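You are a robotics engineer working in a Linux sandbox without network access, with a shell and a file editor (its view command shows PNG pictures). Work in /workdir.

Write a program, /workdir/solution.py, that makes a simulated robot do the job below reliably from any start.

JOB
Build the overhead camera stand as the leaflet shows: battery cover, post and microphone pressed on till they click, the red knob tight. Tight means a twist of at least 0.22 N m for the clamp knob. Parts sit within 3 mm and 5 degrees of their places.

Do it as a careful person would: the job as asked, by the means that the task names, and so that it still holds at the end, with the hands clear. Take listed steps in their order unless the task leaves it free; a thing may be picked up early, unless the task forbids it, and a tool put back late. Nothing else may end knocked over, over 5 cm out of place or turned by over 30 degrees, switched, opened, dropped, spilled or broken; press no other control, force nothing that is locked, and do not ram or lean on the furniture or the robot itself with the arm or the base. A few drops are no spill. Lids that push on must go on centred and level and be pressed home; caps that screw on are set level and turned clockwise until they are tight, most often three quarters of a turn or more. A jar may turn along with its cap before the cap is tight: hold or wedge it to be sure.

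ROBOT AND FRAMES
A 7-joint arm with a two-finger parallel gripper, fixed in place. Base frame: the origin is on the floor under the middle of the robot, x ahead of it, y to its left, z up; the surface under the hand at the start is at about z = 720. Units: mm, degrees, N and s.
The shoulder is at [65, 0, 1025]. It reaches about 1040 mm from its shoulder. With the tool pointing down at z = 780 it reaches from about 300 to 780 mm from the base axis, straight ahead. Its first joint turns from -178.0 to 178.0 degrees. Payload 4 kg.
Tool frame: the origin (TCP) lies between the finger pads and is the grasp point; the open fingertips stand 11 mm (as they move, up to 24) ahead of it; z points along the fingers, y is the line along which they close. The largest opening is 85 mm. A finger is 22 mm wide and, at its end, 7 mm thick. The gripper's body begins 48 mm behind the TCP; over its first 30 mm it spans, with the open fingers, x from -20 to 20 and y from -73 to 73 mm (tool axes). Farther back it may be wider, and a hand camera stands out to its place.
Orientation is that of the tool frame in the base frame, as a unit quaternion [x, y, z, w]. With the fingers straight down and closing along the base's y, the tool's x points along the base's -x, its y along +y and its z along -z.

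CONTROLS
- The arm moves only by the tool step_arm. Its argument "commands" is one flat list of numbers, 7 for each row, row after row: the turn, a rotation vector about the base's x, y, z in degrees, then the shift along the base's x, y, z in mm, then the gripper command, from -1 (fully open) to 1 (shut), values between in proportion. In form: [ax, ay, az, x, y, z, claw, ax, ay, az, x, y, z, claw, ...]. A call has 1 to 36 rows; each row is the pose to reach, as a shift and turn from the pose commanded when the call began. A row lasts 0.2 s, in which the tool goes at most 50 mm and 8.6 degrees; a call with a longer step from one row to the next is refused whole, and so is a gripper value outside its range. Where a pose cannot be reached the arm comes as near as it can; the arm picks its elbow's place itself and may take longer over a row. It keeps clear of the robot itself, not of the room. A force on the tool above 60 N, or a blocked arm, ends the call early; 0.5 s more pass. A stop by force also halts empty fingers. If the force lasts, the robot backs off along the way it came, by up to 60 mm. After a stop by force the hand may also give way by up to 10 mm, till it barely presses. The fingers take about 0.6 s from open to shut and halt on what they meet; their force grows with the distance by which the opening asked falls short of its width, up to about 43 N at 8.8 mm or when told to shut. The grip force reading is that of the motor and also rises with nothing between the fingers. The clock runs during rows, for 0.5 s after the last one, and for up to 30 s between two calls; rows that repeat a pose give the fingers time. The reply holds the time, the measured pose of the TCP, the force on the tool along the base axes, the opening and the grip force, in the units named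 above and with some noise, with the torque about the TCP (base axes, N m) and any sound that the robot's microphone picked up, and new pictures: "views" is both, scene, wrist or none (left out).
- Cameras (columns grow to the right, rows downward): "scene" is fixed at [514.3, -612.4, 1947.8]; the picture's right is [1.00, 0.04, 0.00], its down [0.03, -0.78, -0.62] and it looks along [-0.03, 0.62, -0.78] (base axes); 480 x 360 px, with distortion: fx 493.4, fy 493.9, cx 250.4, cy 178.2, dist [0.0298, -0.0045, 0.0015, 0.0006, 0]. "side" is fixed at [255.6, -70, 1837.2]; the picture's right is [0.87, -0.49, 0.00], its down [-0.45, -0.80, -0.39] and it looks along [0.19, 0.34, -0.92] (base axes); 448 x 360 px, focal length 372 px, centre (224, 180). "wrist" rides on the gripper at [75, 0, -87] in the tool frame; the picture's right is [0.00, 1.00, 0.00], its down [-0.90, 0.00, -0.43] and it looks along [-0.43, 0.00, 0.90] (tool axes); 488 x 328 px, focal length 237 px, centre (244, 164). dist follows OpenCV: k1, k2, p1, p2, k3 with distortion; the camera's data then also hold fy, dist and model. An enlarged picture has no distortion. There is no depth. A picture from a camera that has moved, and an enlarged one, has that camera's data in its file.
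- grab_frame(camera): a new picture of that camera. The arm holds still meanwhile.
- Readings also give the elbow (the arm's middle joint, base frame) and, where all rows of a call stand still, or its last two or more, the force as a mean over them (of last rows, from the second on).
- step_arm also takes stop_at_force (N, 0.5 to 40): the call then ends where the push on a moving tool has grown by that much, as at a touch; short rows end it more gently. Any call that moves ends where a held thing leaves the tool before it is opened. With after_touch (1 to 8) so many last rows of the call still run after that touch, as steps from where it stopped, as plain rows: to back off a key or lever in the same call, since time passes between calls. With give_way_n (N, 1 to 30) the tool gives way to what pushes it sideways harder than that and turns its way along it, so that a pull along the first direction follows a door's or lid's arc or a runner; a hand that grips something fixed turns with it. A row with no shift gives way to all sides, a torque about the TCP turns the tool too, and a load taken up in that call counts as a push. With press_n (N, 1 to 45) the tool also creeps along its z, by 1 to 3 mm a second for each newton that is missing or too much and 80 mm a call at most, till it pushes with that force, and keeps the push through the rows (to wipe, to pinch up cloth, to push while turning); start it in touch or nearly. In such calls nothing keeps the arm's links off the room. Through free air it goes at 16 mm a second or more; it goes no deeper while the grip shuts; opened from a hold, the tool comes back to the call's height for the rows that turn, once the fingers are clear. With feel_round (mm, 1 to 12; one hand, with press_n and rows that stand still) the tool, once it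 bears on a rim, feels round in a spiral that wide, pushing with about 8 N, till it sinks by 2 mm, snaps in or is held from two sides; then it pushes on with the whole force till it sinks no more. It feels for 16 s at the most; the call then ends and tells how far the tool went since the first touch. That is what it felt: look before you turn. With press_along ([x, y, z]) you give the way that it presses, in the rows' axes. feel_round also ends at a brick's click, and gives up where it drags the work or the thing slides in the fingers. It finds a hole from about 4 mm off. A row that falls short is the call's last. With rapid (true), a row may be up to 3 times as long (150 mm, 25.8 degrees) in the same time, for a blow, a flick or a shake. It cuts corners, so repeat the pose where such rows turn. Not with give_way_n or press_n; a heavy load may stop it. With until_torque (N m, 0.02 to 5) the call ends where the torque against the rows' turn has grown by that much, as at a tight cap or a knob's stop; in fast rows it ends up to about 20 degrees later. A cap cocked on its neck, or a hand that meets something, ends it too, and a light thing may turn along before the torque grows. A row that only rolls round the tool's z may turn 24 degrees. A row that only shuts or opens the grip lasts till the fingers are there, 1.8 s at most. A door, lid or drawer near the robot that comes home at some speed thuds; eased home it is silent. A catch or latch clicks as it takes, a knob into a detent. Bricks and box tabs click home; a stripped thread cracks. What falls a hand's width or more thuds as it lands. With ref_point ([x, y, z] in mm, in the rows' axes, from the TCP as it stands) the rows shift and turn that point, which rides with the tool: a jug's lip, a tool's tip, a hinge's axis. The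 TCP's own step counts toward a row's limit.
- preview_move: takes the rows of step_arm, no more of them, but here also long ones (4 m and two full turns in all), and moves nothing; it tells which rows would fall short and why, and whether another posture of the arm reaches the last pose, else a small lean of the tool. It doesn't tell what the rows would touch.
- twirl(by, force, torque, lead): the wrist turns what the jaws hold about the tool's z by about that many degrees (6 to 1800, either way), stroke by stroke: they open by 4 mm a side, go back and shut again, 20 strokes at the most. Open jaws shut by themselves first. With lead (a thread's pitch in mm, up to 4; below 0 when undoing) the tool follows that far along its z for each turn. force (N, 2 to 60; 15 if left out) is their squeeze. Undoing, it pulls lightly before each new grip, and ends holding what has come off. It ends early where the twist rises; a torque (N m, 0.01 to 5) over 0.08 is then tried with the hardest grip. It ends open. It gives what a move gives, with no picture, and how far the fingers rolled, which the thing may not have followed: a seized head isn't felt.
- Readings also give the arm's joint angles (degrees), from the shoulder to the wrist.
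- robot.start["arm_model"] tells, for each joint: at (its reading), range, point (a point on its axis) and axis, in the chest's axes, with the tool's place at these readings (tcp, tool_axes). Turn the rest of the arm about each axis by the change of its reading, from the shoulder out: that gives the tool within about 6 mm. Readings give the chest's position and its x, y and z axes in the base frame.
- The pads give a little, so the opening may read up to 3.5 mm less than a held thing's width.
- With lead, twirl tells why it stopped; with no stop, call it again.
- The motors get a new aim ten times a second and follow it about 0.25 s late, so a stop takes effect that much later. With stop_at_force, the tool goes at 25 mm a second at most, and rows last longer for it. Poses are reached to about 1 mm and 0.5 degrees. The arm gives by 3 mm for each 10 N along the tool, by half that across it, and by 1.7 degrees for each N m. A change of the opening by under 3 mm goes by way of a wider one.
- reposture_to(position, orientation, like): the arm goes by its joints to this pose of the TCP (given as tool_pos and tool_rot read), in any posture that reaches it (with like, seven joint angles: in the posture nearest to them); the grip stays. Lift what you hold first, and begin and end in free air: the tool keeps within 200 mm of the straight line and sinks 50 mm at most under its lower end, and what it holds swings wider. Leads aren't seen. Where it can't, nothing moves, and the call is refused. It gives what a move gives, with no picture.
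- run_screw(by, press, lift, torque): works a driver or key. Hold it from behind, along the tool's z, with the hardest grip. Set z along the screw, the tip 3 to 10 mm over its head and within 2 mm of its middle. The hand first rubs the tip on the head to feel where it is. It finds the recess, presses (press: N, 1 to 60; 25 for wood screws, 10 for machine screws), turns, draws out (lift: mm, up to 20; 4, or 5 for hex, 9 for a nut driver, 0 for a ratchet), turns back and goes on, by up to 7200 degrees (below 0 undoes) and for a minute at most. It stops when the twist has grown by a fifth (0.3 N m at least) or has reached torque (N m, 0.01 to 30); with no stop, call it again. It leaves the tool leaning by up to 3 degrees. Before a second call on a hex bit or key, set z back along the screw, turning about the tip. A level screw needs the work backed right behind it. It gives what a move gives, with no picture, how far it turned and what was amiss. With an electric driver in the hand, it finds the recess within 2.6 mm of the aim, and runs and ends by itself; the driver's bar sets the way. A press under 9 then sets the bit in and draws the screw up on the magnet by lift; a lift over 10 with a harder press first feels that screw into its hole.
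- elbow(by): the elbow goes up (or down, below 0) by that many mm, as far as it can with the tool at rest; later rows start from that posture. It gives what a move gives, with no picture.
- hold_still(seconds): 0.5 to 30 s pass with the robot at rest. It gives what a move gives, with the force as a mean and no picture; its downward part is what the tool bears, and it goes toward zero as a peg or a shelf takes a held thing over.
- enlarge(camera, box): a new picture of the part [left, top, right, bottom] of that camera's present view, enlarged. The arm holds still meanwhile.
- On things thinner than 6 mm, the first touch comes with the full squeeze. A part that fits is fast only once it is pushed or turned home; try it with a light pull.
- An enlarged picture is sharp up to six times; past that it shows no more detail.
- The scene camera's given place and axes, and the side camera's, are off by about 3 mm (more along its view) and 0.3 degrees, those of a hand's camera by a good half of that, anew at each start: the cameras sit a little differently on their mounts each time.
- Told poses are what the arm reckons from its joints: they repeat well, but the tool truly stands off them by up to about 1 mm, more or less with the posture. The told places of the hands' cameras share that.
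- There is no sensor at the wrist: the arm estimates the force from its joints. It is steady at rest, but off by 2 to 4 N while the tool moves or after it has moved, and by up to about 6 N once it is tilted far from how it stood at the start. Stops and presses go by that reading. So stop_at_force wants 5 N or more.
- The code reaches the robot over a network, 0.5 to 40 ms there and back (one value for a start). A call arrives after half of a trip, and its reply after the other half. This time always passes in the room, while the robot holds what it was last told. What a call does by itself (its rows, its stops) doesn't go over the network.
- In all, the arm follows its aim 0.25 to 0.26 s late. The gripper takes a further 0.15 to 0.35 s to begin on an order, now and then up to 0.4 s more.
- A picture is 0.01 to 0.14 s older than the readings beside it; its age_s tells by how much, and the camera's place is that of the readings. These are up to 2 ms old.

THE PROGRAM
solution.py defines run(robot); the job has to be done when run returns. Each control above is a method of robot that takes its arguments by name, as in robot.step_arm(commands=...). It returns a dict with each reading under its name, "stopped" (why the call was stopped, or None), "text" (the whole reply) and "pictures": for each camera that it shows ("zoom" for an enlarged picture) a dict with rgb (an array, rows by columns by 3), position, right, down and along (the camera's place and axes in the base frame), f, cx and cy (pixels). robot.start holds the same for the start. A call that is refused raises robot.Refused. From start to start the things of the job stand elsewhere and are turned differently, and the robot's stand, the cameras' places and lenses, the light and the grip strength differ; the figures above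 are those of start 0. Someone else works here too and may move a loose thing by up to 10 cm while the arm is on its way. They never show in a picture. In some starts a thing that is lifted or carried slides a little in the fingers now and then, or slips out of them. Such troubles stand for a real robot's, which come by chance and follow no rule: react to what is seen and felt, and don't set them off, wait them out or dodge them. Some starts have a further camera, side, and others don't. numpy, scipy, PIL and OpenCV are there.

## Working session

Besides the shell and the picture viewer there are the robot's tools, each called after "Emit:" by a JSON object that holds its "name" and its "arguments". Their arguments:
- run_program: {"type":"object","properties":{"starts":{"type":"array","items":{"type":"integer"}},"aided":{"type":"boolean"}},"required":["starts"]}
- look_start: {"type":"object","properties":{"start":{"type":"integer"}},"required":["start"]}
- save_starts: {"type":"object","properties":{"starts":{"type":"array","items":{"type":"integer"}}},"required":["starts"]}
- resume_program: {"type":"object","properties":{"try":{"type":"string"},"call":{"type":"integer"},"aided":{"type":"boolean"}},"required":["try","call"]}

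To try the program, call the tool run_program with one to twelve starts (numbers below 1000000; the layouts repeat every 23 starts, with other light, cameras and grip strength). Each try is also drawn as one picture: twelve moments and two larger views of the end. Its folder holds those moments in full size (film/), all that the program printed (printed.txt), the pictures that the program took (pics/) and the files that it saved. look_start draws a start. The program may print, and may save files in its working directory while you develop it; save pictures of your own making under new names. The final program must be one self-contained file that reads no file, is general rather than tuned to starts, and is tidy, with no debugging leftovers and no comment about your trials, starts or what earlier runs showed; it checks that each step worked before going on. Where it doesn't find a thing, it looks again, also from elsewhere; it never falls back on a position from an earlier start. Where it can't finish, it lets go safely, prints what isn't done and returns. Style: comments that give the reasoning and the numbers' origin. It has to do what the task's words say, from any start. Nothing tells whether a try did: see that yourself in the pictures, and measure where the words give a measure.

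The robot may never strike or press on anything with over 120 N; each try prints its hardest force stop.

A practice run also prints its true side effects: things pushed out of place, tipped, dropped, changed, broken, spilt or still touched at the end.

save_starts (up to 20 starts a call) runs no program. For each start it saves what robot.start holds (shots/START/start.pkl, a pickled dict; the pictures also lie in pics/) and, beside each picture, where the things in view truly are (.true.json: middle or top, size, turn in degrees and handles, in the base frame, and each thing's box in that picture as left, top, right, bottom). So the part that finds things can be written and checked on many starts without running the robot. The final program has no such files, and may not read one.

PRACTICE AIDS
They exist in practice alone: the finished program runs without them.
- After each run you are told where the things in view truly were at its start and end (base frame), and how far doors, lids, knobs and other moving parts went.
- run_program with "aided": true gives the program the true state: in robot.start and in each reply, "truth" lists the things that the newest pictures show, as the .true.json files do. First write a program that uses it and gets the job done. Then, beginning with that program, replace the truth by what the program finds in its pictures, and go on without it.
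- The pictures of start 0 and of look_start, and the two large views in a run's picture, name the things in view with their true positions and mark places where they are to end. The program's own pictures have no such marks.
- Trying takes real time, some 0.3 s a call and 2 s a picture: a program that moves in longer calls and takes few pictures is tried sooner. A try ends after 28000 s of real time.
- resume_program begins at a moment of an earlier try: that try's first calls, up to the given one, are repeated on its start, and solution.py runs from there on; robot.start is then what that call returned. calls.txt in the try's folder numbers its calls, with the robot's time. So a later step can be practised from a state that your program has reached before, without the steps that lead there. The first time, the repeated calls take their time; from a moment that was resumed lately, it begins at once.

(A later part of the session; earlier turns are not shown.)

```bash
cd /workdir && ls && cat build.py && wc src/*.py && cat src/a_geom.py
```

```text
build.py
data.py
dims.py
lib.py
lst.py
meas.py
mont.py
pics
probe_lib.py
runs
shots
solution.py
src
start0
t.py
tmp
import glob,sys
src=''.join(open(f).read() for f in sorted(glob.glob('/workdir/src/[a-z]_*.py')))
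open('/workdir/lib.py','w').write(src)
if len(sys.argv)>1:
    extra=''.join(open(f).read() for f in sys.argv[1:] if f!='final')
    open('/workdir/solution.py','w').write(src.rstrip()+'\n'+('\n\n'+extra if extra else ''))
  204  1148  8735 src/a_geom.py
   85   649  5060 src/b_models.py
  250  1716 13412 src/c_vision.py
  157  1053  8485 src/d_bench.py
  696  4566 35692 total
"""Builds the overhead camera stand, step by step as its leaflet shows.

Every part has a small 3D model. The models are searched for in pictures by
colour and outline and then fitted to the edges, which gives a part's full pose
to a few tenths of a millimetre: loose, in the hand, or in its place. The same
models, with one of the hand, are used to choose grips and ways that touch
nothing else. A part that lies or is out of the upright hand's reach is first
stood on a free spot. Each part is lowered by touch, pressed or screwed where the
job says so, and looked at again before the next one is fetched.

Units: mm, degrees, N. A pose is a 4 x 4 matrix into the robot's base frame.
"""
import itertools

import cv2
import numpy as np
from scipy.spatial.transform import Rotation

UP = np.array([0.0, 0.0, 1.0])


# ---------------------------------------------------------------- geometry

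def unit(v):
    return v / np.maximum(np.linalg.norm(v, axis=-1, keepdims=True), 1e-9)


def shift(x=0.0, y=0.0, z=0.0):
    pose = np.eye(4)
    pose[:3, 3] = x, y, z
    return pose


def turn(x=0.0, y=0.0, z=0.0):
    """The pose of a rotation vector."""
    pose = np.eye(4)
    pose[:3, :3] = cv2.Rodrigues(np.radians([float(x), float(y), float(z)]))[0]
    return pose


def inverse(pose):
    return np.linalg.inv(pose)


def carry(pose, points):
    return np.asarray(points, float) @ pose[:3, :3].T + pose[:3, 3]


def turn_between(a, b):
    """The rotation vector, in base axes, that takes pose a to pose b."""
    return Rotation.from_matrix(b[:3, :3] @ a[:3, :3].T).as_rotvec(degrees=True)


def nudged(pose, pivot, rotation, translation=(0, 0, 0)):
    """The pose turned about a point and then shifted, both in base axes."""
    return shift(*(pivot + translation)) @ turn(*rotation) @ shift(*-pivot) @ pose


def heading(v):
    return np.degrees(np.arctan2(v[1], v[0]))


def angle(a, b):
    return np.degrees(np.arccos(np.clip(unit(a) @ unit(b), -1, 1)))


def wrapped(degrees, period=360.0):
    return (degrees + period / 2) % period - period / 2


def swing(a, b):
    """The shortest rotation vector that takes direction a to direction b."""
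    return unit(np.cross(a, b)) * angle(a, b)


def spaced(corners, spacing):
    """Evenly spaced points on a closed polygon, with its direction at each."""
    sides = np.roll(corners, -1, 0) - corners
    lengths = np.linalg.norm(sides, axis=1)
    ends = np.cumsum(lengths)
    count = max(int(ends[-1] / spacing), 6)
    along = (np.arange(count) + 0.5) * ends[-1] / count
    side = np.searchsorted(ends, along)
    direction = sides[side] / lengths[side, None]
    return corners[side] + direction * (along - ends[side] + lengths[side])[:, None], direction


class Solid:
    """A convex piece of a model. It is drawn from its corners; as an obstacle
    it counts as the box or upright cylinder round them."""

    def __init__(self, corners, colour, is_round):
        self.corners, self.colour, self.is_round = np.array(corners, float), colour, is_round
        low, high = self.corners.min(0), self.corners.max(0)
        self.middle, self.half = (low + high) / 2, (high - low) / 2


def box(xs, ys, zs, colour=None, rounding=0.0):
    """A box; a single number for xs or ys is a half width about zero."""
    spans = [(-s, s) if np.isscalar(s) else sorted(s) for s in (xs, ys, zs)]
    corners = np.array(list(itertools.product(*[(a + rounding, b - rounding) for a, b in spans])))
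    if rounding:
        octant = unit(np.array(list(itertools.product((0.0, 1.0, 2.4), repeat=3)))[1:])
        outward = np.sign(corners - corners.mean(0))
        corners = (corners[:, None] + rounding * outward[:, None] * octant).reshape(-1, 3)
    return Solid(corners, colour, False)


def circle(radius, z, x=0.0, y=0.0):
    a = np.linspace(0, 2 * np.pi, 48, endpoint=False)
    return np.stack([x + radius * np.cos(a), y + radius * np.sin(a), z + 0 * a], 1)


def oblong(half_x, half_y, z, x=0.0, y=0.0):
    return np.array([[x + i * half_x, y + j * half_y, z] for i, j in ((1, 1), (-1, 1), (-1, -1), (1, -1))])


def lathe(profile, colour=None, x=0.0, y=0.0):
    """A turned piece from its (radius, height) profile."""
    return Solid(np.vstack([circle(r, z, x, y) for r, z in profile]), colour, True)


def rod(radius, zs, colour=None, x=0.0, y=0.0):
    return lathe([(radius, z) for z in zs], colour, x, y)


class Model:
    """Solids, and the rims (holes, prints, creases) seen from above and below."""

    def __init__(self, solids, above=(), below=()):
        self.solids = solids
        self.rims = [(rim, 1) for rim in above] + [(rim, -1) for rim in below]
        self.corners = np.vstack([s.corners for s in solids])
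        low, high = self.corners.min(0), self.corners.max(0)
        self.middle, self.size = (low + high) / 2, high - low
        self.radius = np.linalg.norm(self.corners - self.middle, axis=1).max()
        self.bulk = Bulk([(self, np.eye(4))])

    def edges(self, eye, spacing):
        """Points on the edges that an eye (in the model's frame) sees, the
        direction across each (outward on an outline), and whose it is: the
        index of a solid, or after these of a rim."""
        found = []
        for index, solid in enumerate(self.solids):
            ahead = unit(solid.middle - eye)
            right = unit(np.array([ahead[1], -ahead[0] + 1e-6, 0.0]))
            seen = (solid.corners - eye) @ np.array([right, np.cross(ahead, right), ahead]).T
            flat = (1000 * seen[:, :2] / seen[:, 2:]).astype(np.float32)
            hull = cv2.convexHull(flat, returnPoints=False)[:, 0]
            found.append((*spaced(solid.corners[hull], spacing), index))
        for index, (rim, side) in enumerate(self.rims, len(self.solids)):
            if side * unit(eye - rim[0])[2] > 0.15:
                found.append((*spaced(rim, spacing), index))
        points = np.vstack([f[0] for f in found])
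        across = unit(np.cross(np.vstack([f[1] for f in found]), points - eye))
        owner = np.concatenate([np.full(len(f[0]), f[2]) for f in found])
        # A convex piece cannot hide its own outline.
        hidden = self.bulk.hides(points, eye) & (np.arange(len(self.solids))[:, None] != owner)
        shown = ~hidden.any(0)
        return points[shown], across[shown], owner[shown]


class Bulk:
    """The room that some posed models take up, as boxes and cylinders."""

    def __init__(self, posed):
        pieces = [(s, pose) for model, pose in posed for s in model.solids]
        self.axes = np.array([pose[:3, :3] for _, pose in pieces]).reshape(-1, 3, 3)
        self.middle = np.array([carry(pose, s.middle) for s, pose in pieces]).reshape(-1, 1, 3)
        self.half = np.array([s.half for s, _ in pieces]).reshape(-1, 1, 3)
        self.is_round = np.array([s.is_round for s, _ in pieces], bool)

    def distances(self, points, which=slice(None)):
        """From each piece to each point; below zero inside."""
        local = (points - self.middle[which]) @ self.axes[which]
        half, is_round = self.half[which], self.is_round[which]
        out = np.abs(local) - half
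        out[is_round, :, 0] = np.hypot(local[is_round, :, 0], local[is_round, :, 1]) - half[is_round, :, 0]
        out[is_round, :, 1] = -1e3
        return np.linalg.norm(np.maximum(out, 0), axis=2) + np.minimum(out.max(2), 0)

    def gap(self, centres, radii, enough=30.0):
        """The least room between the pieces and some balls, up to `enough`."""
        middle = centres.mean(0, keepdims=True)
        spread = (np.linalg.norm(centres - middle, axis=1) + radii).max()
        near = self.distances(middle)[:, 0] < spread + enough
        return (self.distances(centres, near) - radii).min(initial=enough)

    def hides(self, points, eye):
        """For each piece and point: does the piece stand between it and the eye?"""
        start = (points - self.middle) @ self.axes
        way = unit(eye - points) @ self.axes + 1e-9
        a, b = (-self.half - start) / way, (self.half - start) / way
        enter, leave = np.minimum(a, b).max(2), np.maximum(a, b).min(2)
        if self.is_round.any():
            s, w = start[self.is_round, :, :2], way[self.is_round, :, :2]
            ww, sw = (w * w).sum(2), (s * w).sum(2)
            chord = np.sqrt(np.maximum(sw ** 2 - ww * ((s * s).sum(2) - self.half[self.is_round, :, 0] ** 2), 0))
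            enter[self.is_round] = np.maximum(enter[self.is_round], (-sw - chord) / ww)
            leave[self.is_round] = np.minimum(leave[self.is_round], (-sw + chord) / ww)
        # Merely grazing a piece, as an edge does where two pieces join, hides nothing.
        return np.minimum(leave, np.linalg.norm(eye - points, axis=1)) - np.maximum(enter, 0) > 0.4
```

```bash
cd /workdir && cat src/b_models.py
```

```text
# ------------------------------------------------------------------ models
# Sizes are measured from enlarged pictures of the parts. Each part's origin is
# under its middle (the boom's: under its square hole), with z up as it is built in.

BOARD = Model([box(390, 150, (-12, 0), "wood", 2), box((-207.6, -172.4), (52.4, 87.6), (0, 28), "wood"),
               rod(13.6, (0, 14), "wood", -350, 70),
               rod(12, (0, 8), "wood", 190, -70), rod(3.7, (8, 16), "wood", 190, -70)],
              above=[oblong(10.7, 10.7, 28, -190, 70)])

BASE = Model([box(130, 80, (0, 12), "dark", 3),
              box((-47, -13), (18, 52), (12, 40), "dark", 1),
              box((27, 93), (-67.5, -32.5), (12, 30), "dark"),
              rod(13.6, (12, 28), "dark", -95, -50)],
             above=[oblong(35.2, 35.2, 12.4, 88, 35), oblong(10.7, 10.7, 39.8, -30, 35),
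                    oblong(33, 17.5, 30, 60, -50), circle(13.6, 30, 44.5, -50), circle(13.6, 30, 75.5, -50),
                    circle(13.6, 28, -95, -50), circle(10.8, 28, -95, -50)])

BATTERY = Model([lathe([(12, 0), (12.9, 1), (12.9, 36)], "green"),
                 lathe([(12.9, 36), (12.9, 47.7), (12, 48.7)], "copper"), rod(3.3, (48.7, 50))],
                above=[circle(12, 48.7)])
COVER = Model([box(36.5, 21.1, (0, 56), "blue", 0.6)],
              above=[oblong(36.3, 20.9, 56)], below=[oblong(34, 18.5, 0)])
POST = Model([box(10, 10, (0, 26), None, 1), box(16, 16, (26, 34), None, 1), box(10, 10, (34, 147.5), None, 1),
              lathe([(4, 147.5), (4, 162), (3, 163)])],
             above=[oblong(8.6, 8.6, 147.5), oblong(15.4, 15.4, 34)], below=[oblong(9.4, 9.4, 0), oblong(15.4, 15.4, 26)])
SLEEVE = Model([box(15.5, 15.5, (0, 92), "orange", 0.8)],
               above=[oblong(10.8, 10.8, 92)], below=[oblong(10.8, 10.8, 0)])
BOOM = Model([box(17.5, 17.5, (0, 22), "dark", 0.8), box((17.5, 150), 25, (0, 10), "dark", 0.5),
              box((-84, -17.5), 14, (0, 10), "dark", 0.5), box((93, 150), (22, 25), (10, 16), "dark"),
              box((93, 150), (-25, -22), (10, 16), "dark"), lathe([(4, 10), (4, 36.5), (2.5, 38)], None, -68)],
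             above=[oblong(11, 11, 22), circle(13.8, 10, 57), circle(16, 10, 118)],
             below=[oblong(11, 11, 0), circle(13.8, 0, 57), circle(16, 0, 118)])
WASHER = Model([rod(16, (0, 3))], above=[circle(4.5, 3)], below=[circle(4.5, 0)])
KNOB = Model([rod(11, (0, 12), "red"), lathe([(16.8, 12), (18.3, 13.5), (18.3, 24), (16.3, 26)], "red")],
             below=[circle(4.5, 0)])
WEIGHT = Model([lathe([(19, 0), (20, 1), (20, 21), (19, 22)], "brass")],
               above=[circle(5.8, 22), circle(19, 22)], below=[circle(5.8, 0), circle(19, 0)])
LAMP = Model([lathe([(11.8, 0), (13, 1.2), (13, 12)], "white"), lathe([(19, 12), (19, 28), (16, 32)], "yellow")],
             above=[circle(5, 32), circle(16, 32)])
CAMERA = Model([lathe([(13.5, 0), (15, 1.5), (15, 16)], "dark"), box(29, 21, (16, 44), "white", 3),
                box(23, 16, (44, 44.3), "screen")])
MIC = Model([lathe([(8, 0), (9, 1), (9, 55)], "dark"), lathe([(9, 55), (9, 73), (7, 75)])],
            above=[circle(7, 75)])
FOAM = Model([lathe([(14, 0), (17, 3), (17, 28), (16, 33), (13, 37.5), (7, 40)], "purple")],
             below=[circle(10, 0)])
# An A3 sheet on a prop, leaning back by 27 degrees from its lower edge.
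LEAFLET = Model([box(210, (0, 4), (0, 297), "busy")])
LEAFLET_LEAN = turn(x=-27)
BASE_ON_BOARD = shift(0, 55)
# Board, base and the base's white pad as they look from afar.
WORKPLACE = Model([box(390, 150, (-12, 0), "wood"), box(130, (-25, 135), (0, 12), "dark"),
                   box((53, 123), (55, 125), (12, 13), "white")])


class Part:
    """A kind of part.

    sides: how often it repeats in a full turn about z (0: round).
    rests: the turns from upright in which it can lie still on a flat surface.
    reversible: it is the same upside down.
    """

    def __init__(self, name, model, colours, sides, rests, reversible=False):
        self.name, self.model, self.colours, self.sides = name, model, colours, sides
        self.rests = [np.eye(4)] + [turn(*r) for r in rests]
        self.reversible = reversible


LYING, ON_FLANK, ON_HEAD = (0, 90, 0), (90, 0, 0), (0, 180, 0)
PARTS = {p.name: p for p in (
    Part("first battery", BATTERY, ("green", "copper"), 0, [LYING]),
    Part("second battery", BATTERY, ("green", "copper"), 0, [LYING]),
    Part("cover", COVER, ("blue",), 2, [LYING, ON_FLANK, ON_HEAD]),
    Part("post", POST, ("busy",), 4, [(0, 93, 0)]),
    Part("sleeve", SLEEVE, ("orange",), 4, [LYING], True),
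    Part("boom", BOOM, ("dark",), 1, [(0, 174.2, 0)]),
    Part("washer", WASHER, ("busy",), 0, [], True),
    Part("knob", KNOB, ("red",), 0, [(0, 61, 0), LYING, ON_HEAD]),
    Part("weight", WEIGHT, ("brass",), 0, [LYING], True),
    Part("lamp", LAMP, ("yellow",), 0, [(0, 60, 0), LYING, ON_HEAD]),
    Part("camera", CAMERA, ("busy",), 2, [(0, 49, 0), LYING, ON_FLANK, ON_HEAD]),
    Part("mic", MIC, ("busy",), 0, [LYING]),
    Part("foam", FOAM, ("purple",), 0, [LYING, ON_HEAD]))}
```

```bash
cd /workdir && cat src/c_vision.py src/d_bench.py
```

```text
# ------------------------------------------------------------------ vision

# Hue, saturation and brightness (1: the grey table) of each paint. The ranges are
# wide because faces seen at a slant mirror the wood, and flat tops the lamps.
COLOURS = {"wood": ((24, 42), (0.2, 0.55), (0.5, 9)), "green": ((65, 150), (0.2, 2), (0.15, 9)),
           "copper": ((22, 38), (0.55, 2), (0.3, 9)), "orange": ((12, 29), (0.52, 2), (0.2, 9)),
           "blue": ((205, 245), (0.25, 2), (0.1, 9)), "purple": ((255, 305), (0.18, 2), (0.15, 9)),
           "red": ((-15, 10), (0.3, 2), (0.2, 9)), "brass": ((37, 52), (0.5, 2), (0.3, 9)),
           "yellow": ((44, 60), (0.5, 2), (0.4, 9)), "dark": (None, (-1, 0.35), (-1, 0.65)),
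           "white": (None, (-1, 0.22), (0.75, 9)), "screen": (None, (-1, 2), (-1, 0.8))}
DIRECTIONS = 8


def within(value, span, soft):
    return np.clip(0.5 + np.minimum(value - span[0], span[1] - value) / soft, 0, 1)


class View:
    """A picture, the pose of the camera that took it, and what may hide things in it."""

    def __init__(self, picture, pose, screens=()):
        self.rgb = cv2.GaussianBlur(picture["rgb"].astype(np.float32), (0, 0), 0.7)
        self.f = picture["f"]
        # The camera's data count from a pixel's corner, OpenCV from its middle.
        self.centre = np.array([picture["cx"], picture["cy"]]) - 0.5
        self.limit = np.array(self.rgb.shape[1::-1]) - 1
        self.pose, self.screens = pose, list(screens)
        # Until the table has been found: most of the room is grey.
        self.grey = np.median(self.rgb.reshape(-1, 3), 0)
        self.maps = {}

    @property
    def eye(self):
        return self.pose[:3, 3]

    def pixels(self, points):
        seen = (points - self.eye) @ self.pose[:3, :3]
        return self.centre + self.f * seen[..., :2] / np.maximum(seen[..., 2:], 1.0)

    def grain(self, point):
        """Millimetres to a pixel at that point."""
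        return max((point - self.eye) @ self.pose[:3, 2], 1.0) / self.f

    def sees(self, points, others=()):
        at = self.pixels(points)
        inside = ((at > 2) & (at < self.limit - 2)).all(1)
        if inside.any():
            inside[inside] = ~Bulk(self.screens + list(others)).hides(points[inside], self.eye).any(0)
        return inside

    def edges(self, model, pose, spacing, others=()):
        """The model's edges that this picture can show, in the base frame."""
        points, across, owner = model.edges(carry(inverse(pose), self.eye), spacing)
        points, across = carry(pose, points), across @ pose[:3, :3].T
        shown = self.sees(points, others)
        return points[shown], across[shown], owner[shown]

    def sample(self, image, points):
        at = self.pixels(points).astype(np.float32)
        return cv2.remap(image, at[..., 0], at[..., 1], cv2.INTER_LINEAR, borderMode=cv2.BORDER_REPLICATE)

    def slopes(self):
        """For each of eight directions: how clear an edge runs across it, 0 to 1."""
        if "slopes" not in self.maps:
            level = np.log(cv2.GaussianBlur(self.rgb, (0, 0), 0.7) + 30)
            gx, gy = cv2.Sobel(level, -1, 1, 0, scale=1 / 8), cv2.Sobel(level, -1, 0, 1, scale=1 / 8)
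            xx, xy, yy = (gx * gx).sum(2), (gx * gy).sum(2), (gy * gy).sum(2)
            # Most pixels show no edge, so the median is this camera's grain.
            power = (xx + yy) / (8 * np.median(xx + yy) + 1e-4)
            clear = power ** 2 / (power ** 2 + 1)
            a = np.arange(DIRECTIONS, dtype=np.float32) * np.pi / DIRECTIONS
            self.maps["slopes"] = [clear * ((c * c * xx + 2 * c * s * xy + s * s * yy) / (xx + yy + 1e-9)) ** 3
                                   for c, s in zip(np.cos(a), np.sin(a))]
        return self.maps["slopes"]

    def near_edges(self, pixels):
        """The slopes, each spread over that many pixels to either side."""
        size = 2 * int(round(pixels)) + 1
        if size not in self.maps:
            self.maps[size] = np.array([cv2.blur(cv2.dilate(s, np.ones((size, size))), (size, size))
                                        for s in self.slopes()])
        return self.maps[size]

    def colour(self, name):
        """How well each pixel fits a paint. "busy" is where edges cross, as on
        print or bare metal and never on the plain table or along its rim."""
        if name == "busy" and name not in self.maps:
            spread = [cv2.blur(s, (21, 21)) for s in self.slopes()]
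            crossing = np.max([np.minimum(spread[k], spread[k - DIRECTIONS // 2]) for k in range(DIRECTIONS)], 0)
            self.maps[name] = np.clip(crossing / 0.12, 0, 1)
        if name not in self.maps:
            hue, saturation, value = cv2.split(cv2.cvtColor(self.rgb / self.grey, cv2.COLOR_RGB2HSV))
            hues, saturations, values = COLOURS[name]
            fits = within(saturation, saturations, 0.1) * within(value, values, 0.15)
            if hues:
                fits *= within(wrapped(hue - np.mean(hues)) + np.mean(hues), hues, 5)
            self.maps[name] = fits
        return self.maps[name]

    def paint(self, model, pose, points, across, owner, inset):
        """For the given edge points: (colour, points just inside, points just outside)."""
        bulk = Bulk([(model, pose)])
        inner, outer = points - inset * across, points + 1.5 * inset * across
        covered = bulk.hides(inner, self.eye) & (np.arange(len(model.solids))[:, None] != owner)
        bare = ~covered.any(0)
        free = ~bulk.hides(outer + 2 * model.radius * unit(outer - self.eye), self.eye).any(0)
        colours = np.array([s.colour or "" for s in model.solids] + [""] * len(model.rims))[owner]
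        return [(c, inner[bare & (colours == c)], outer[free & (colours == c)]) for c in sorted(set(colours) - {""})]


def camera_pose(picture):
    pose = shift(*picture["position"])
    pose[:3, :3] = Rotation.from_matrix(np.array([picture[k] for k in ("right", "down", "along")]).T).as_matrix()
    return pose


def edge_candidates(view, points, across, reach):
    """The three clearest edges across each point: offsets (mm) and clearness (0 to 1)."""
    grain = view.grain(points.mean(0))
    step = max(0.6 * grain, reach / 30)
    count = int(reach / step) + 4
    offsets = np.arange(-count, count + 1) * step
    along = np.cross(across, unit(points - view.eye))[:, None] * max(grain, 0.3)
    line = points[:, None] + offsets[:, None] * across[:, None]
    colour = sum(view.sample(view.rgb, line + k * along) for k in (-2, -1, 0, 1, 2)) / 5
    # The logarithm makes an edge as clear in shade as in light; 30 keeps grain in the dark down.
    colour = np.log(colour + 30)
    slope = np.linalg.norm(colour[:, 2:] - colour[:, :-2], axis=2)
    before, here, after = slope[:, :-2], slope[:, 1:-1], slope[:, 2:]
    peaks = np.where((here > before) & (here >= after), here, 0)
    place = offsets[2:-2] + step * 0.5 * (after - before) / np.maximum(2 * here - before - after, 1e-6)
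    best = np.argsort(-peaks, 1)[:, :3]
    peaks = np.take_along_axis(peaks, best, 1)
    clearness = peaks ** 2 / (peaks ** 2 + 0.06 ** 2) * np.sqrt(peaks / (peaks[:, :1] + 1e-6))
    return np.where(peaks > 0, np.take_along_axis(place, best, 1), 0), clearness


def fit(model, pose, views, spread, reach, others=(), axes=np.eye(3)):
    """The pose that lays the model on the edges in the views.

    spread: how far it may be off, as three turns and three shifts about the
    model's middle, along the given axes. reach: how far to look for edges at first.
    """
    pivot = carry(pose, model.middle)
    basis = np.kron(np.eye(2), axes) * np.asarray(spread, float)
    # The arm's own error moves each picture by about 0.3 mm; that is solved for
    # alongside, so that it isn't mistaken for a tilt. Unknowns count in spreads.
    state = np.zeros(6 + 3 * len(views))
    current = pose
    random = np.random.default_rng(0)
    for window in (reach, max(reach / 2.5, 1.5), 1.2):
        rows, offsets, clearness, noise = [], [], [], []
        middle = carry(current, model.middle)
        for k, view in enumerate(views):
            points, across, _ = view.edges(model, current, max(model.radius / 30, 1.5), others)
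            if len(points) < 8:
                continue
            grain = view.grain(middle)
            found = edge_candidates(view, points, across, max(window, 2.5 * grain))
            row = np.zeros((len(points), len(state)))
            row[:, :6] = np.hstack([np.radians(np.cross(points - middle, across)), across]) @ basis
            row[:, 6 + 3 * k:9 + 3 * k] = 0.3 * across * (len(views) > 1)
            rows.append(row), offsets.append(found[0]), clearness.append(found[1])
            noise.append(np.full(len(points), np.hypot(0.2, 0.35 * grain)))
        if not rows:
            break
        rows, offsets, clearness, noise = map(np.concatenate, (rows, offsets, clearness, noise))
        offsets = offsets + (rows @ state)[:, None]
        if window > 2:
            # Trying many poses first keeps a near but wrong edge from catching the fit.
            steps = random.normal(size=(400, 6)) * np.minimum(1, 0.3 * window / np.sqrt((rows[:, :6] ** 2).mean(0) + 1e-9))
            tries = state + np.pad(steps * np.linspace(0, 1, 400)[:, None] ** 0.5, ((0, 0), (0, len(state) - 6)))
            miss = (offsets - (tries @ rows.T)[..., None]) / (window / 4)
            state = tries[(clearness / (1 + miss ** 2)).max(2).sum(1).argmax()]
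        for width in np.geomspace(window / 3, window / 6, 6):
            miss = offsets - (rows @ state)[:, None]
            trust = clearness * np.exp(-0.5 * miss ** 2 / (width ** 2 + noise[:, None] ** 2))
            pick = np.arange(len(trust)), trust.argmax(1)
            # Neighbouring points share their errors: six count as one measurement.
            weighted = rows.T * (trust[pick] / (6 * noise ** 2))
            state = np.linalg.solve(weighted @ rows + np.eye(len(state)), weighted @ offsets[pick])
        change = basis @ state[:6]
        current = nudged(pose, pivot, change[:3], change[3:])
    return current


def match(model, pose, views, others=()):
    """How well the views bear the pose out, 0 to 1: the share of the model's
    edges that are there, less for paint that is missing inside or spills outside."""
    support, inside, outside = [], [], []
    for view in views:
        points, across, owner = view.edges(model, pose, max(model.radius / 30, 1.5), others)
        if len(points) < 8:
            continue
        grain = view.grain(points.mean(0))
        slack = np.hypot(0.7, 0.6 * grain)
        offsets, clearness = edge_candidates(view, points, across, 2.5 * slack)
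        support.append((clearness * np.exp(-0.5 * (offsets / slack) ** 2)).max(1))
        for colour, inner, outer in view.paint(model, pose, points, across, owner, max(2.0, 2 * grain)):
            if len(inner):
                inside.append(view.sample(view.colour(colour), inner[None])[0])
            if len(outer) and COLOURS.get(colour, [None])[0]:
                outside.append(view.sample(view.colour(colour), outer[None])[0])

    def mean(values, default):
        return float(np.concatenate(values).mean()) if values else default

    return mean(support, 0.0) * (0.3 + 0.7 * mean(inside, 1.0)) * (1 - 0.7 * mean(outside, 0.0))


def scan(model, pose, offsets, views, tolerance):
    """Tries the pose shifted by each offset. Gives the best score and its pose."""
    total, weight = np.zeros(len(offsets)), 0.0
    spacing = max(model.radius / 12, 3.5)
    for view in views:
        points, across, owner = model.edges(carry(inverse(pose), view.eye), spacing)
        points, across = carry(pose, points), across @ pose[:3, :3].T
        shown = view.sees(points)
        if shown.mean() < 0.3:
            continue
        points, across, owner = points[shown], across[shown], owner[shown]
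        moves = (offsets @ view.pose[:3, :3]).T.astype(np.float32)

        def cells(some):
            x, y, z = ((some - view.eye) @ view.pose[:3, :3]).T.astype(np.float32)[:, :, None] + moves[:, None]
            scale = np.float32(view.f) / z
            column, row = (np.clip(v * scale + np.float32(c + 0.5), 0, end).astype(np.int32)
                           for v, c, end in zip((x, y), view.centre, view.limit))
            return row * np.int32(view.limit[0] + 1) + column

        normal = view.pixels(points + across) - view.pixels(points)
        direction = np.round(heading(normal.T) * DIRECTIONS / 180).astype(np.int32) % DIRECTIONS
        edges = view.near_edges(max(1.0, tolerance / view.grain(pose[:3, 3])))
        score = edges.take(cells(points) + direction[:, None] * np.int32(edges[0].size)).mean(0)
        paints = [p for p in view.paint(model, pose, points, across, owner, 2 * tolerance) if len(p[1]) > 3]
        for colour, inner, outer in paints:
            score += view.colour(colour).take(cells(inner)).mean(0) / len(paints)
            if len(outer) and colour != "white":
                score -= 0.5 * view.colour(colour).take(cells(outer)).mean(0) / len(paints)
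        total += shown.mean() * score
        weight += shown.mean()
    best = total.argmax()
    return total[best] / (weight + 0.1), shift(*offsets[best]) @ pose


def grid(xs, ys, step):
    x, y = np.meshgrid(np.arange(xs[0], xs[1] + 1e-6, step), np.arange(ys[0], ys[1] + 1e-6, step))
    return np.stack([x, y, 0 * x], -1)


# ------------------------------------------------------- what stands where

TABLE_HEIGHT = 720.0  # from the task; only a first guess, the base's fit gives the true one


def find_workplace(views):
    """The board's rough pose from the fixed cameras, or None."""
    floor = grid((-900, 1000), (-1000, 1000), 10) + (TABLE_HEIGHT + 12) * UP
    wood = sum(v.sample(v.colour("wood"), floor) * v.sees(floor.reshape(-1, 3)).reshape(floor.shape[:2])
               for v in views)
    wood = cv2.GaussianBlur(wood, (0, 0), 14)
    tries = []
    for _ in range(2):  # a door or floor may be wooden too
        seed = floor.reshape(-1, 3)[wood.argmax()]
        wood[np.linalg.norm(floor - seed, axis=2) < 350] = 0
        offsets = grid((-300, 300), (-120, 120), 20).reshape(-1, 3)
        tries += [scan(WORKPLACE, shift(*seed) @ turn(z=yaw), carry(turn(z=yaw), offsets), views, 10)
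                  for yaw in range(0, 360, 3)]
    score, pose = max(tries, key=lambda t: t[0])
    return fit(WORKPLACE, pose, views[:1], (0.01, 0.01, 2, 15, 15, 0.1), 20), score


def find_leaflet(views, board):
    """The leaflet's pose, or None. It stands behind the board, facing it."""
    tries = []
    for x, yaw in itertools.product((-200, 0, 200), range(-45, 46, 3)):
        offsets = grid((-100, 100), (-160, 160), 10).reshape(-1, 3) @ board[:3, :3].T
        tries.append(scan(LEAFLET, board @ shift(x, 310, -12) @ turn(z=yaw) @ LEAFLET_LEAN, offsets, views, 7))
    score, pose = max(tries, key=lambda t: t[0])
    return fit(LEAFLET, pose, views, (0.01, 0.01, 2, 10, 10, 0.1), 15), score


class Bench:
    """The poses of the board, the base, the leaflet and the parts, as last seen."""

    def __init__(self, board, leaflet):
        self.board, self.base, self.leaflet = board, board @ BASE_ON_BOARD, leaflet
        self.poses = {}

    def things(self, without=None):
        fixed = [(BOARD, self.board), (BASE, self.base), (LEAFLET, self.leaflet)]
        return fixed + [(part.model, pose) for part, pose in self.poses.items() if part is not without]

    def level(self, points):
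        """The height of the table, the board or the base's plate under the points."""
        height = np.full(points.shape[:-1], self.board[2, 3] - 12)
        for model, pose in ((BOARD, self.board), (BASE, self.base)):
            plate = model.solids[0]
            over = (np.abs(carry(inverse(pose), points)[..., :2]) < plate.half[:2]).all(-1)
            height[over] = pose[2, 3] + plate.middle[2] + plate.half[2]
        return height

    def balance(self, views):
        """Sets the views' grey to that of the table round the board."""
        rim = carry(self.board, spaced(oblong(420, 170, -12), 10)[0])
        return np.median(np.vstack([v.sample(v.rgb, rim[None])[0][v.sees(rim)] for v in views]), 0)

    def seeds(self, part, views, count):
        """Spots where the views agree on the part's colours and nothing known stands."""
        cells = carry(self.board, grid((-700, 700), (-200, 420), 6))
        # 12 mm up lies inside every part but the flattest, whether it stands or lies.
        cells[..., 2] = self.level(cells) + min(12.0, part.model.size[2])
        flat = cells.reshape(-1, 3)
        total, seen = np.zeros(len(flat)), np.zeros(len(flat))
        others = self.things(part)
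        for view in views:
            shown = np.full(view.rgb.shape[:2], 1.0, np.float32)
            for model, pose in view.screens + others:
                for solid in model.solids[model in (BOARD, BASE):]:
                    if ((carry(pose, solid.corners) - view.eye) @ view.pose[:3, 2]).min() > 1:
                        outline = cv2.convexHull(view.pixels(carry(pose, solid.corners)).astype(np.int32))
                        cv2.fillConvexPoly(shown, outline, 0)
            shown[[0, -1]] = shown[:, [0, -1]] = 0
            fits = np.max([view.colour(c) for c in part.colours], 0)
            if "busy" in part.colours:
                shown = cv2.erode(shown, np.ones((17, 17)))
            weight = view.sample(shown, cells).ravel()
            total += weight * view.sample(fits, cells).ravel()
            seen += weight
        presence = (total / (seen + 0.7)).reshape(cells.shape[:2])
        # The base is dark and busy by itself, so it comes last.
        if part.colours[0] in ("dark", "busy"):
            presence[cells[..., 2] > self.base[2, 3] + 13] *= 0.4
        presence = cv2.GaussianBlur(presence, (0, 0), 1.2).ravel()
        for _ in range(count):
            if presence.max() < 0.15:
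                return
            spot = flat[presence.argmax()]
            presence[np.linalg.norm(flat - spot, axis=1) < 35] = 0
            yield spot

    def rested(self, model, pose):
        """The pose lowered or raised till the model bears on what is under it."""
        corners = carry(pose, model.corners)
        return shift(z=(self.level(corners) - corners[:, 2]).max()) @ pose

    def guesses(self, part, seed, views):
        """The best-looking rough poses in which the part could rest over the seed."""
        model, found = part.model, []
        for rest in part.rests:
            corners = carry(rest, model.corners - model.middle)
            low, high = corners.min(0), corners.max(0)
            erect = abs(rest[2, 2]) > 0.999
            period = 360 if not erect else 360 / part.sides if part.sides else 0
            # Steps of yaw that move the outline by 5 mm at the most.
            steps = int(np.ceil(np.radians(period) * np.hypot(*high[:2]) / 5)) or 1
            around = grid((low[0] - 4, high[0] + 4), (low[1] - 4, high[1] + 4), 3).reshape(-1, 3)
            tries = []
            for yaw in np.arange(steps) * period / steps:
                offsets = carry(turn(z=yaw), around)
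                offsets[:, 2] = self.level(seed + offsets) - self.level(seed)
                pose = shift(*seed[:2], self.level(seed) - low[2]) @ turn(z=yaw) @ rest @ shift(*-model.middle)
                tries.append((*scan(model, pose, offsets, views, 1.6), yaw))
            best = max(tries, key=lambda t: t[0])
            # End for end often looks nearly as good, so that is tried as well.
            rivals = [t for t in tries if abs(wrapped(t[2] - best[2], period or 1)) > period / 3]
            found += [best] + sorted(rivals, key=lambda t: -t[0])[:1]
        found.sort(key=lambda t: -t[0])
        return [t[1] for t in found[:5] if t[0] > 0.75 * found[0][0]]

    def refined(self, part, pose, views, reach=7.0):
        """Fits the part freely, as it may lean on an edge; if that leaves it as good
        as flat in one of its rests, it is fitted again as resting. Gives score and pose."""
        model, others = part.model, self.things(part)
        pose = fit(model, pose, views, (7, 7, 5, 3, 3, 4), reach, others)
        pose = fit(model, pose, views, (4, 4, 3, 2, 2, 2), 3, others)
        score = match(model, pose, views, others)
        upward = pose[2, :3]
        spins = np.arange(part.sides) * 360 / part.sides if part.sides else [heading(upward) - 180]
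        nearest = min((turn(z=spin)[:3, :3] @ rest[2, :3] for rest in part.rests for spin in spins),
                      key=lambda v: angle(v, upward))
        middle = carry(pose, model.middle)
        flat = self.rested(model, nudged(pose, middle, swing(pose[:3, :3] @ nearest, UP)))
        if angle(nearest, upward) < 12 and abs(carry(flat, model.middle)[2] - middle[2]) < 4:
            flat = fit(model, flat, views, (0.05, 0.05, 3, 2, 2, 0.1), 2, others)
            flat_score = match(model, flat, views, others)
            if flat_score > 0.9 * score:
                return max(score, flat_score), flat
        # Nothing floats, and nothing sinks into the bench.
        corners = carry(pose, model.corners)
        room = (corners[:, 2] - self.level(corners)).min()
        return score * (0.9 if -2.5 < room < 2.5 else 0.75), pose

    def search(self, part, views, seeds):
        """The best (score, pose) of the part over the seeds."""
        best = 0.0, None
        for seed in seeds:
            ring = seed + oblong(15, 15, 10)
            useful = [v for v in views if v.sees(ring).mean() > 0.7]
            useful = sorted(useful, key=lambda v: np.linalg.norm(v.eye - seed))[:4]
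            for guess in self.guesses(part, seed, useful[:3]) if useful else ():
                best = max(best, self.refined(part, guess, useful), key=lambda t: t[0])
            if best[0] > 0.62:
                break
        return best
```

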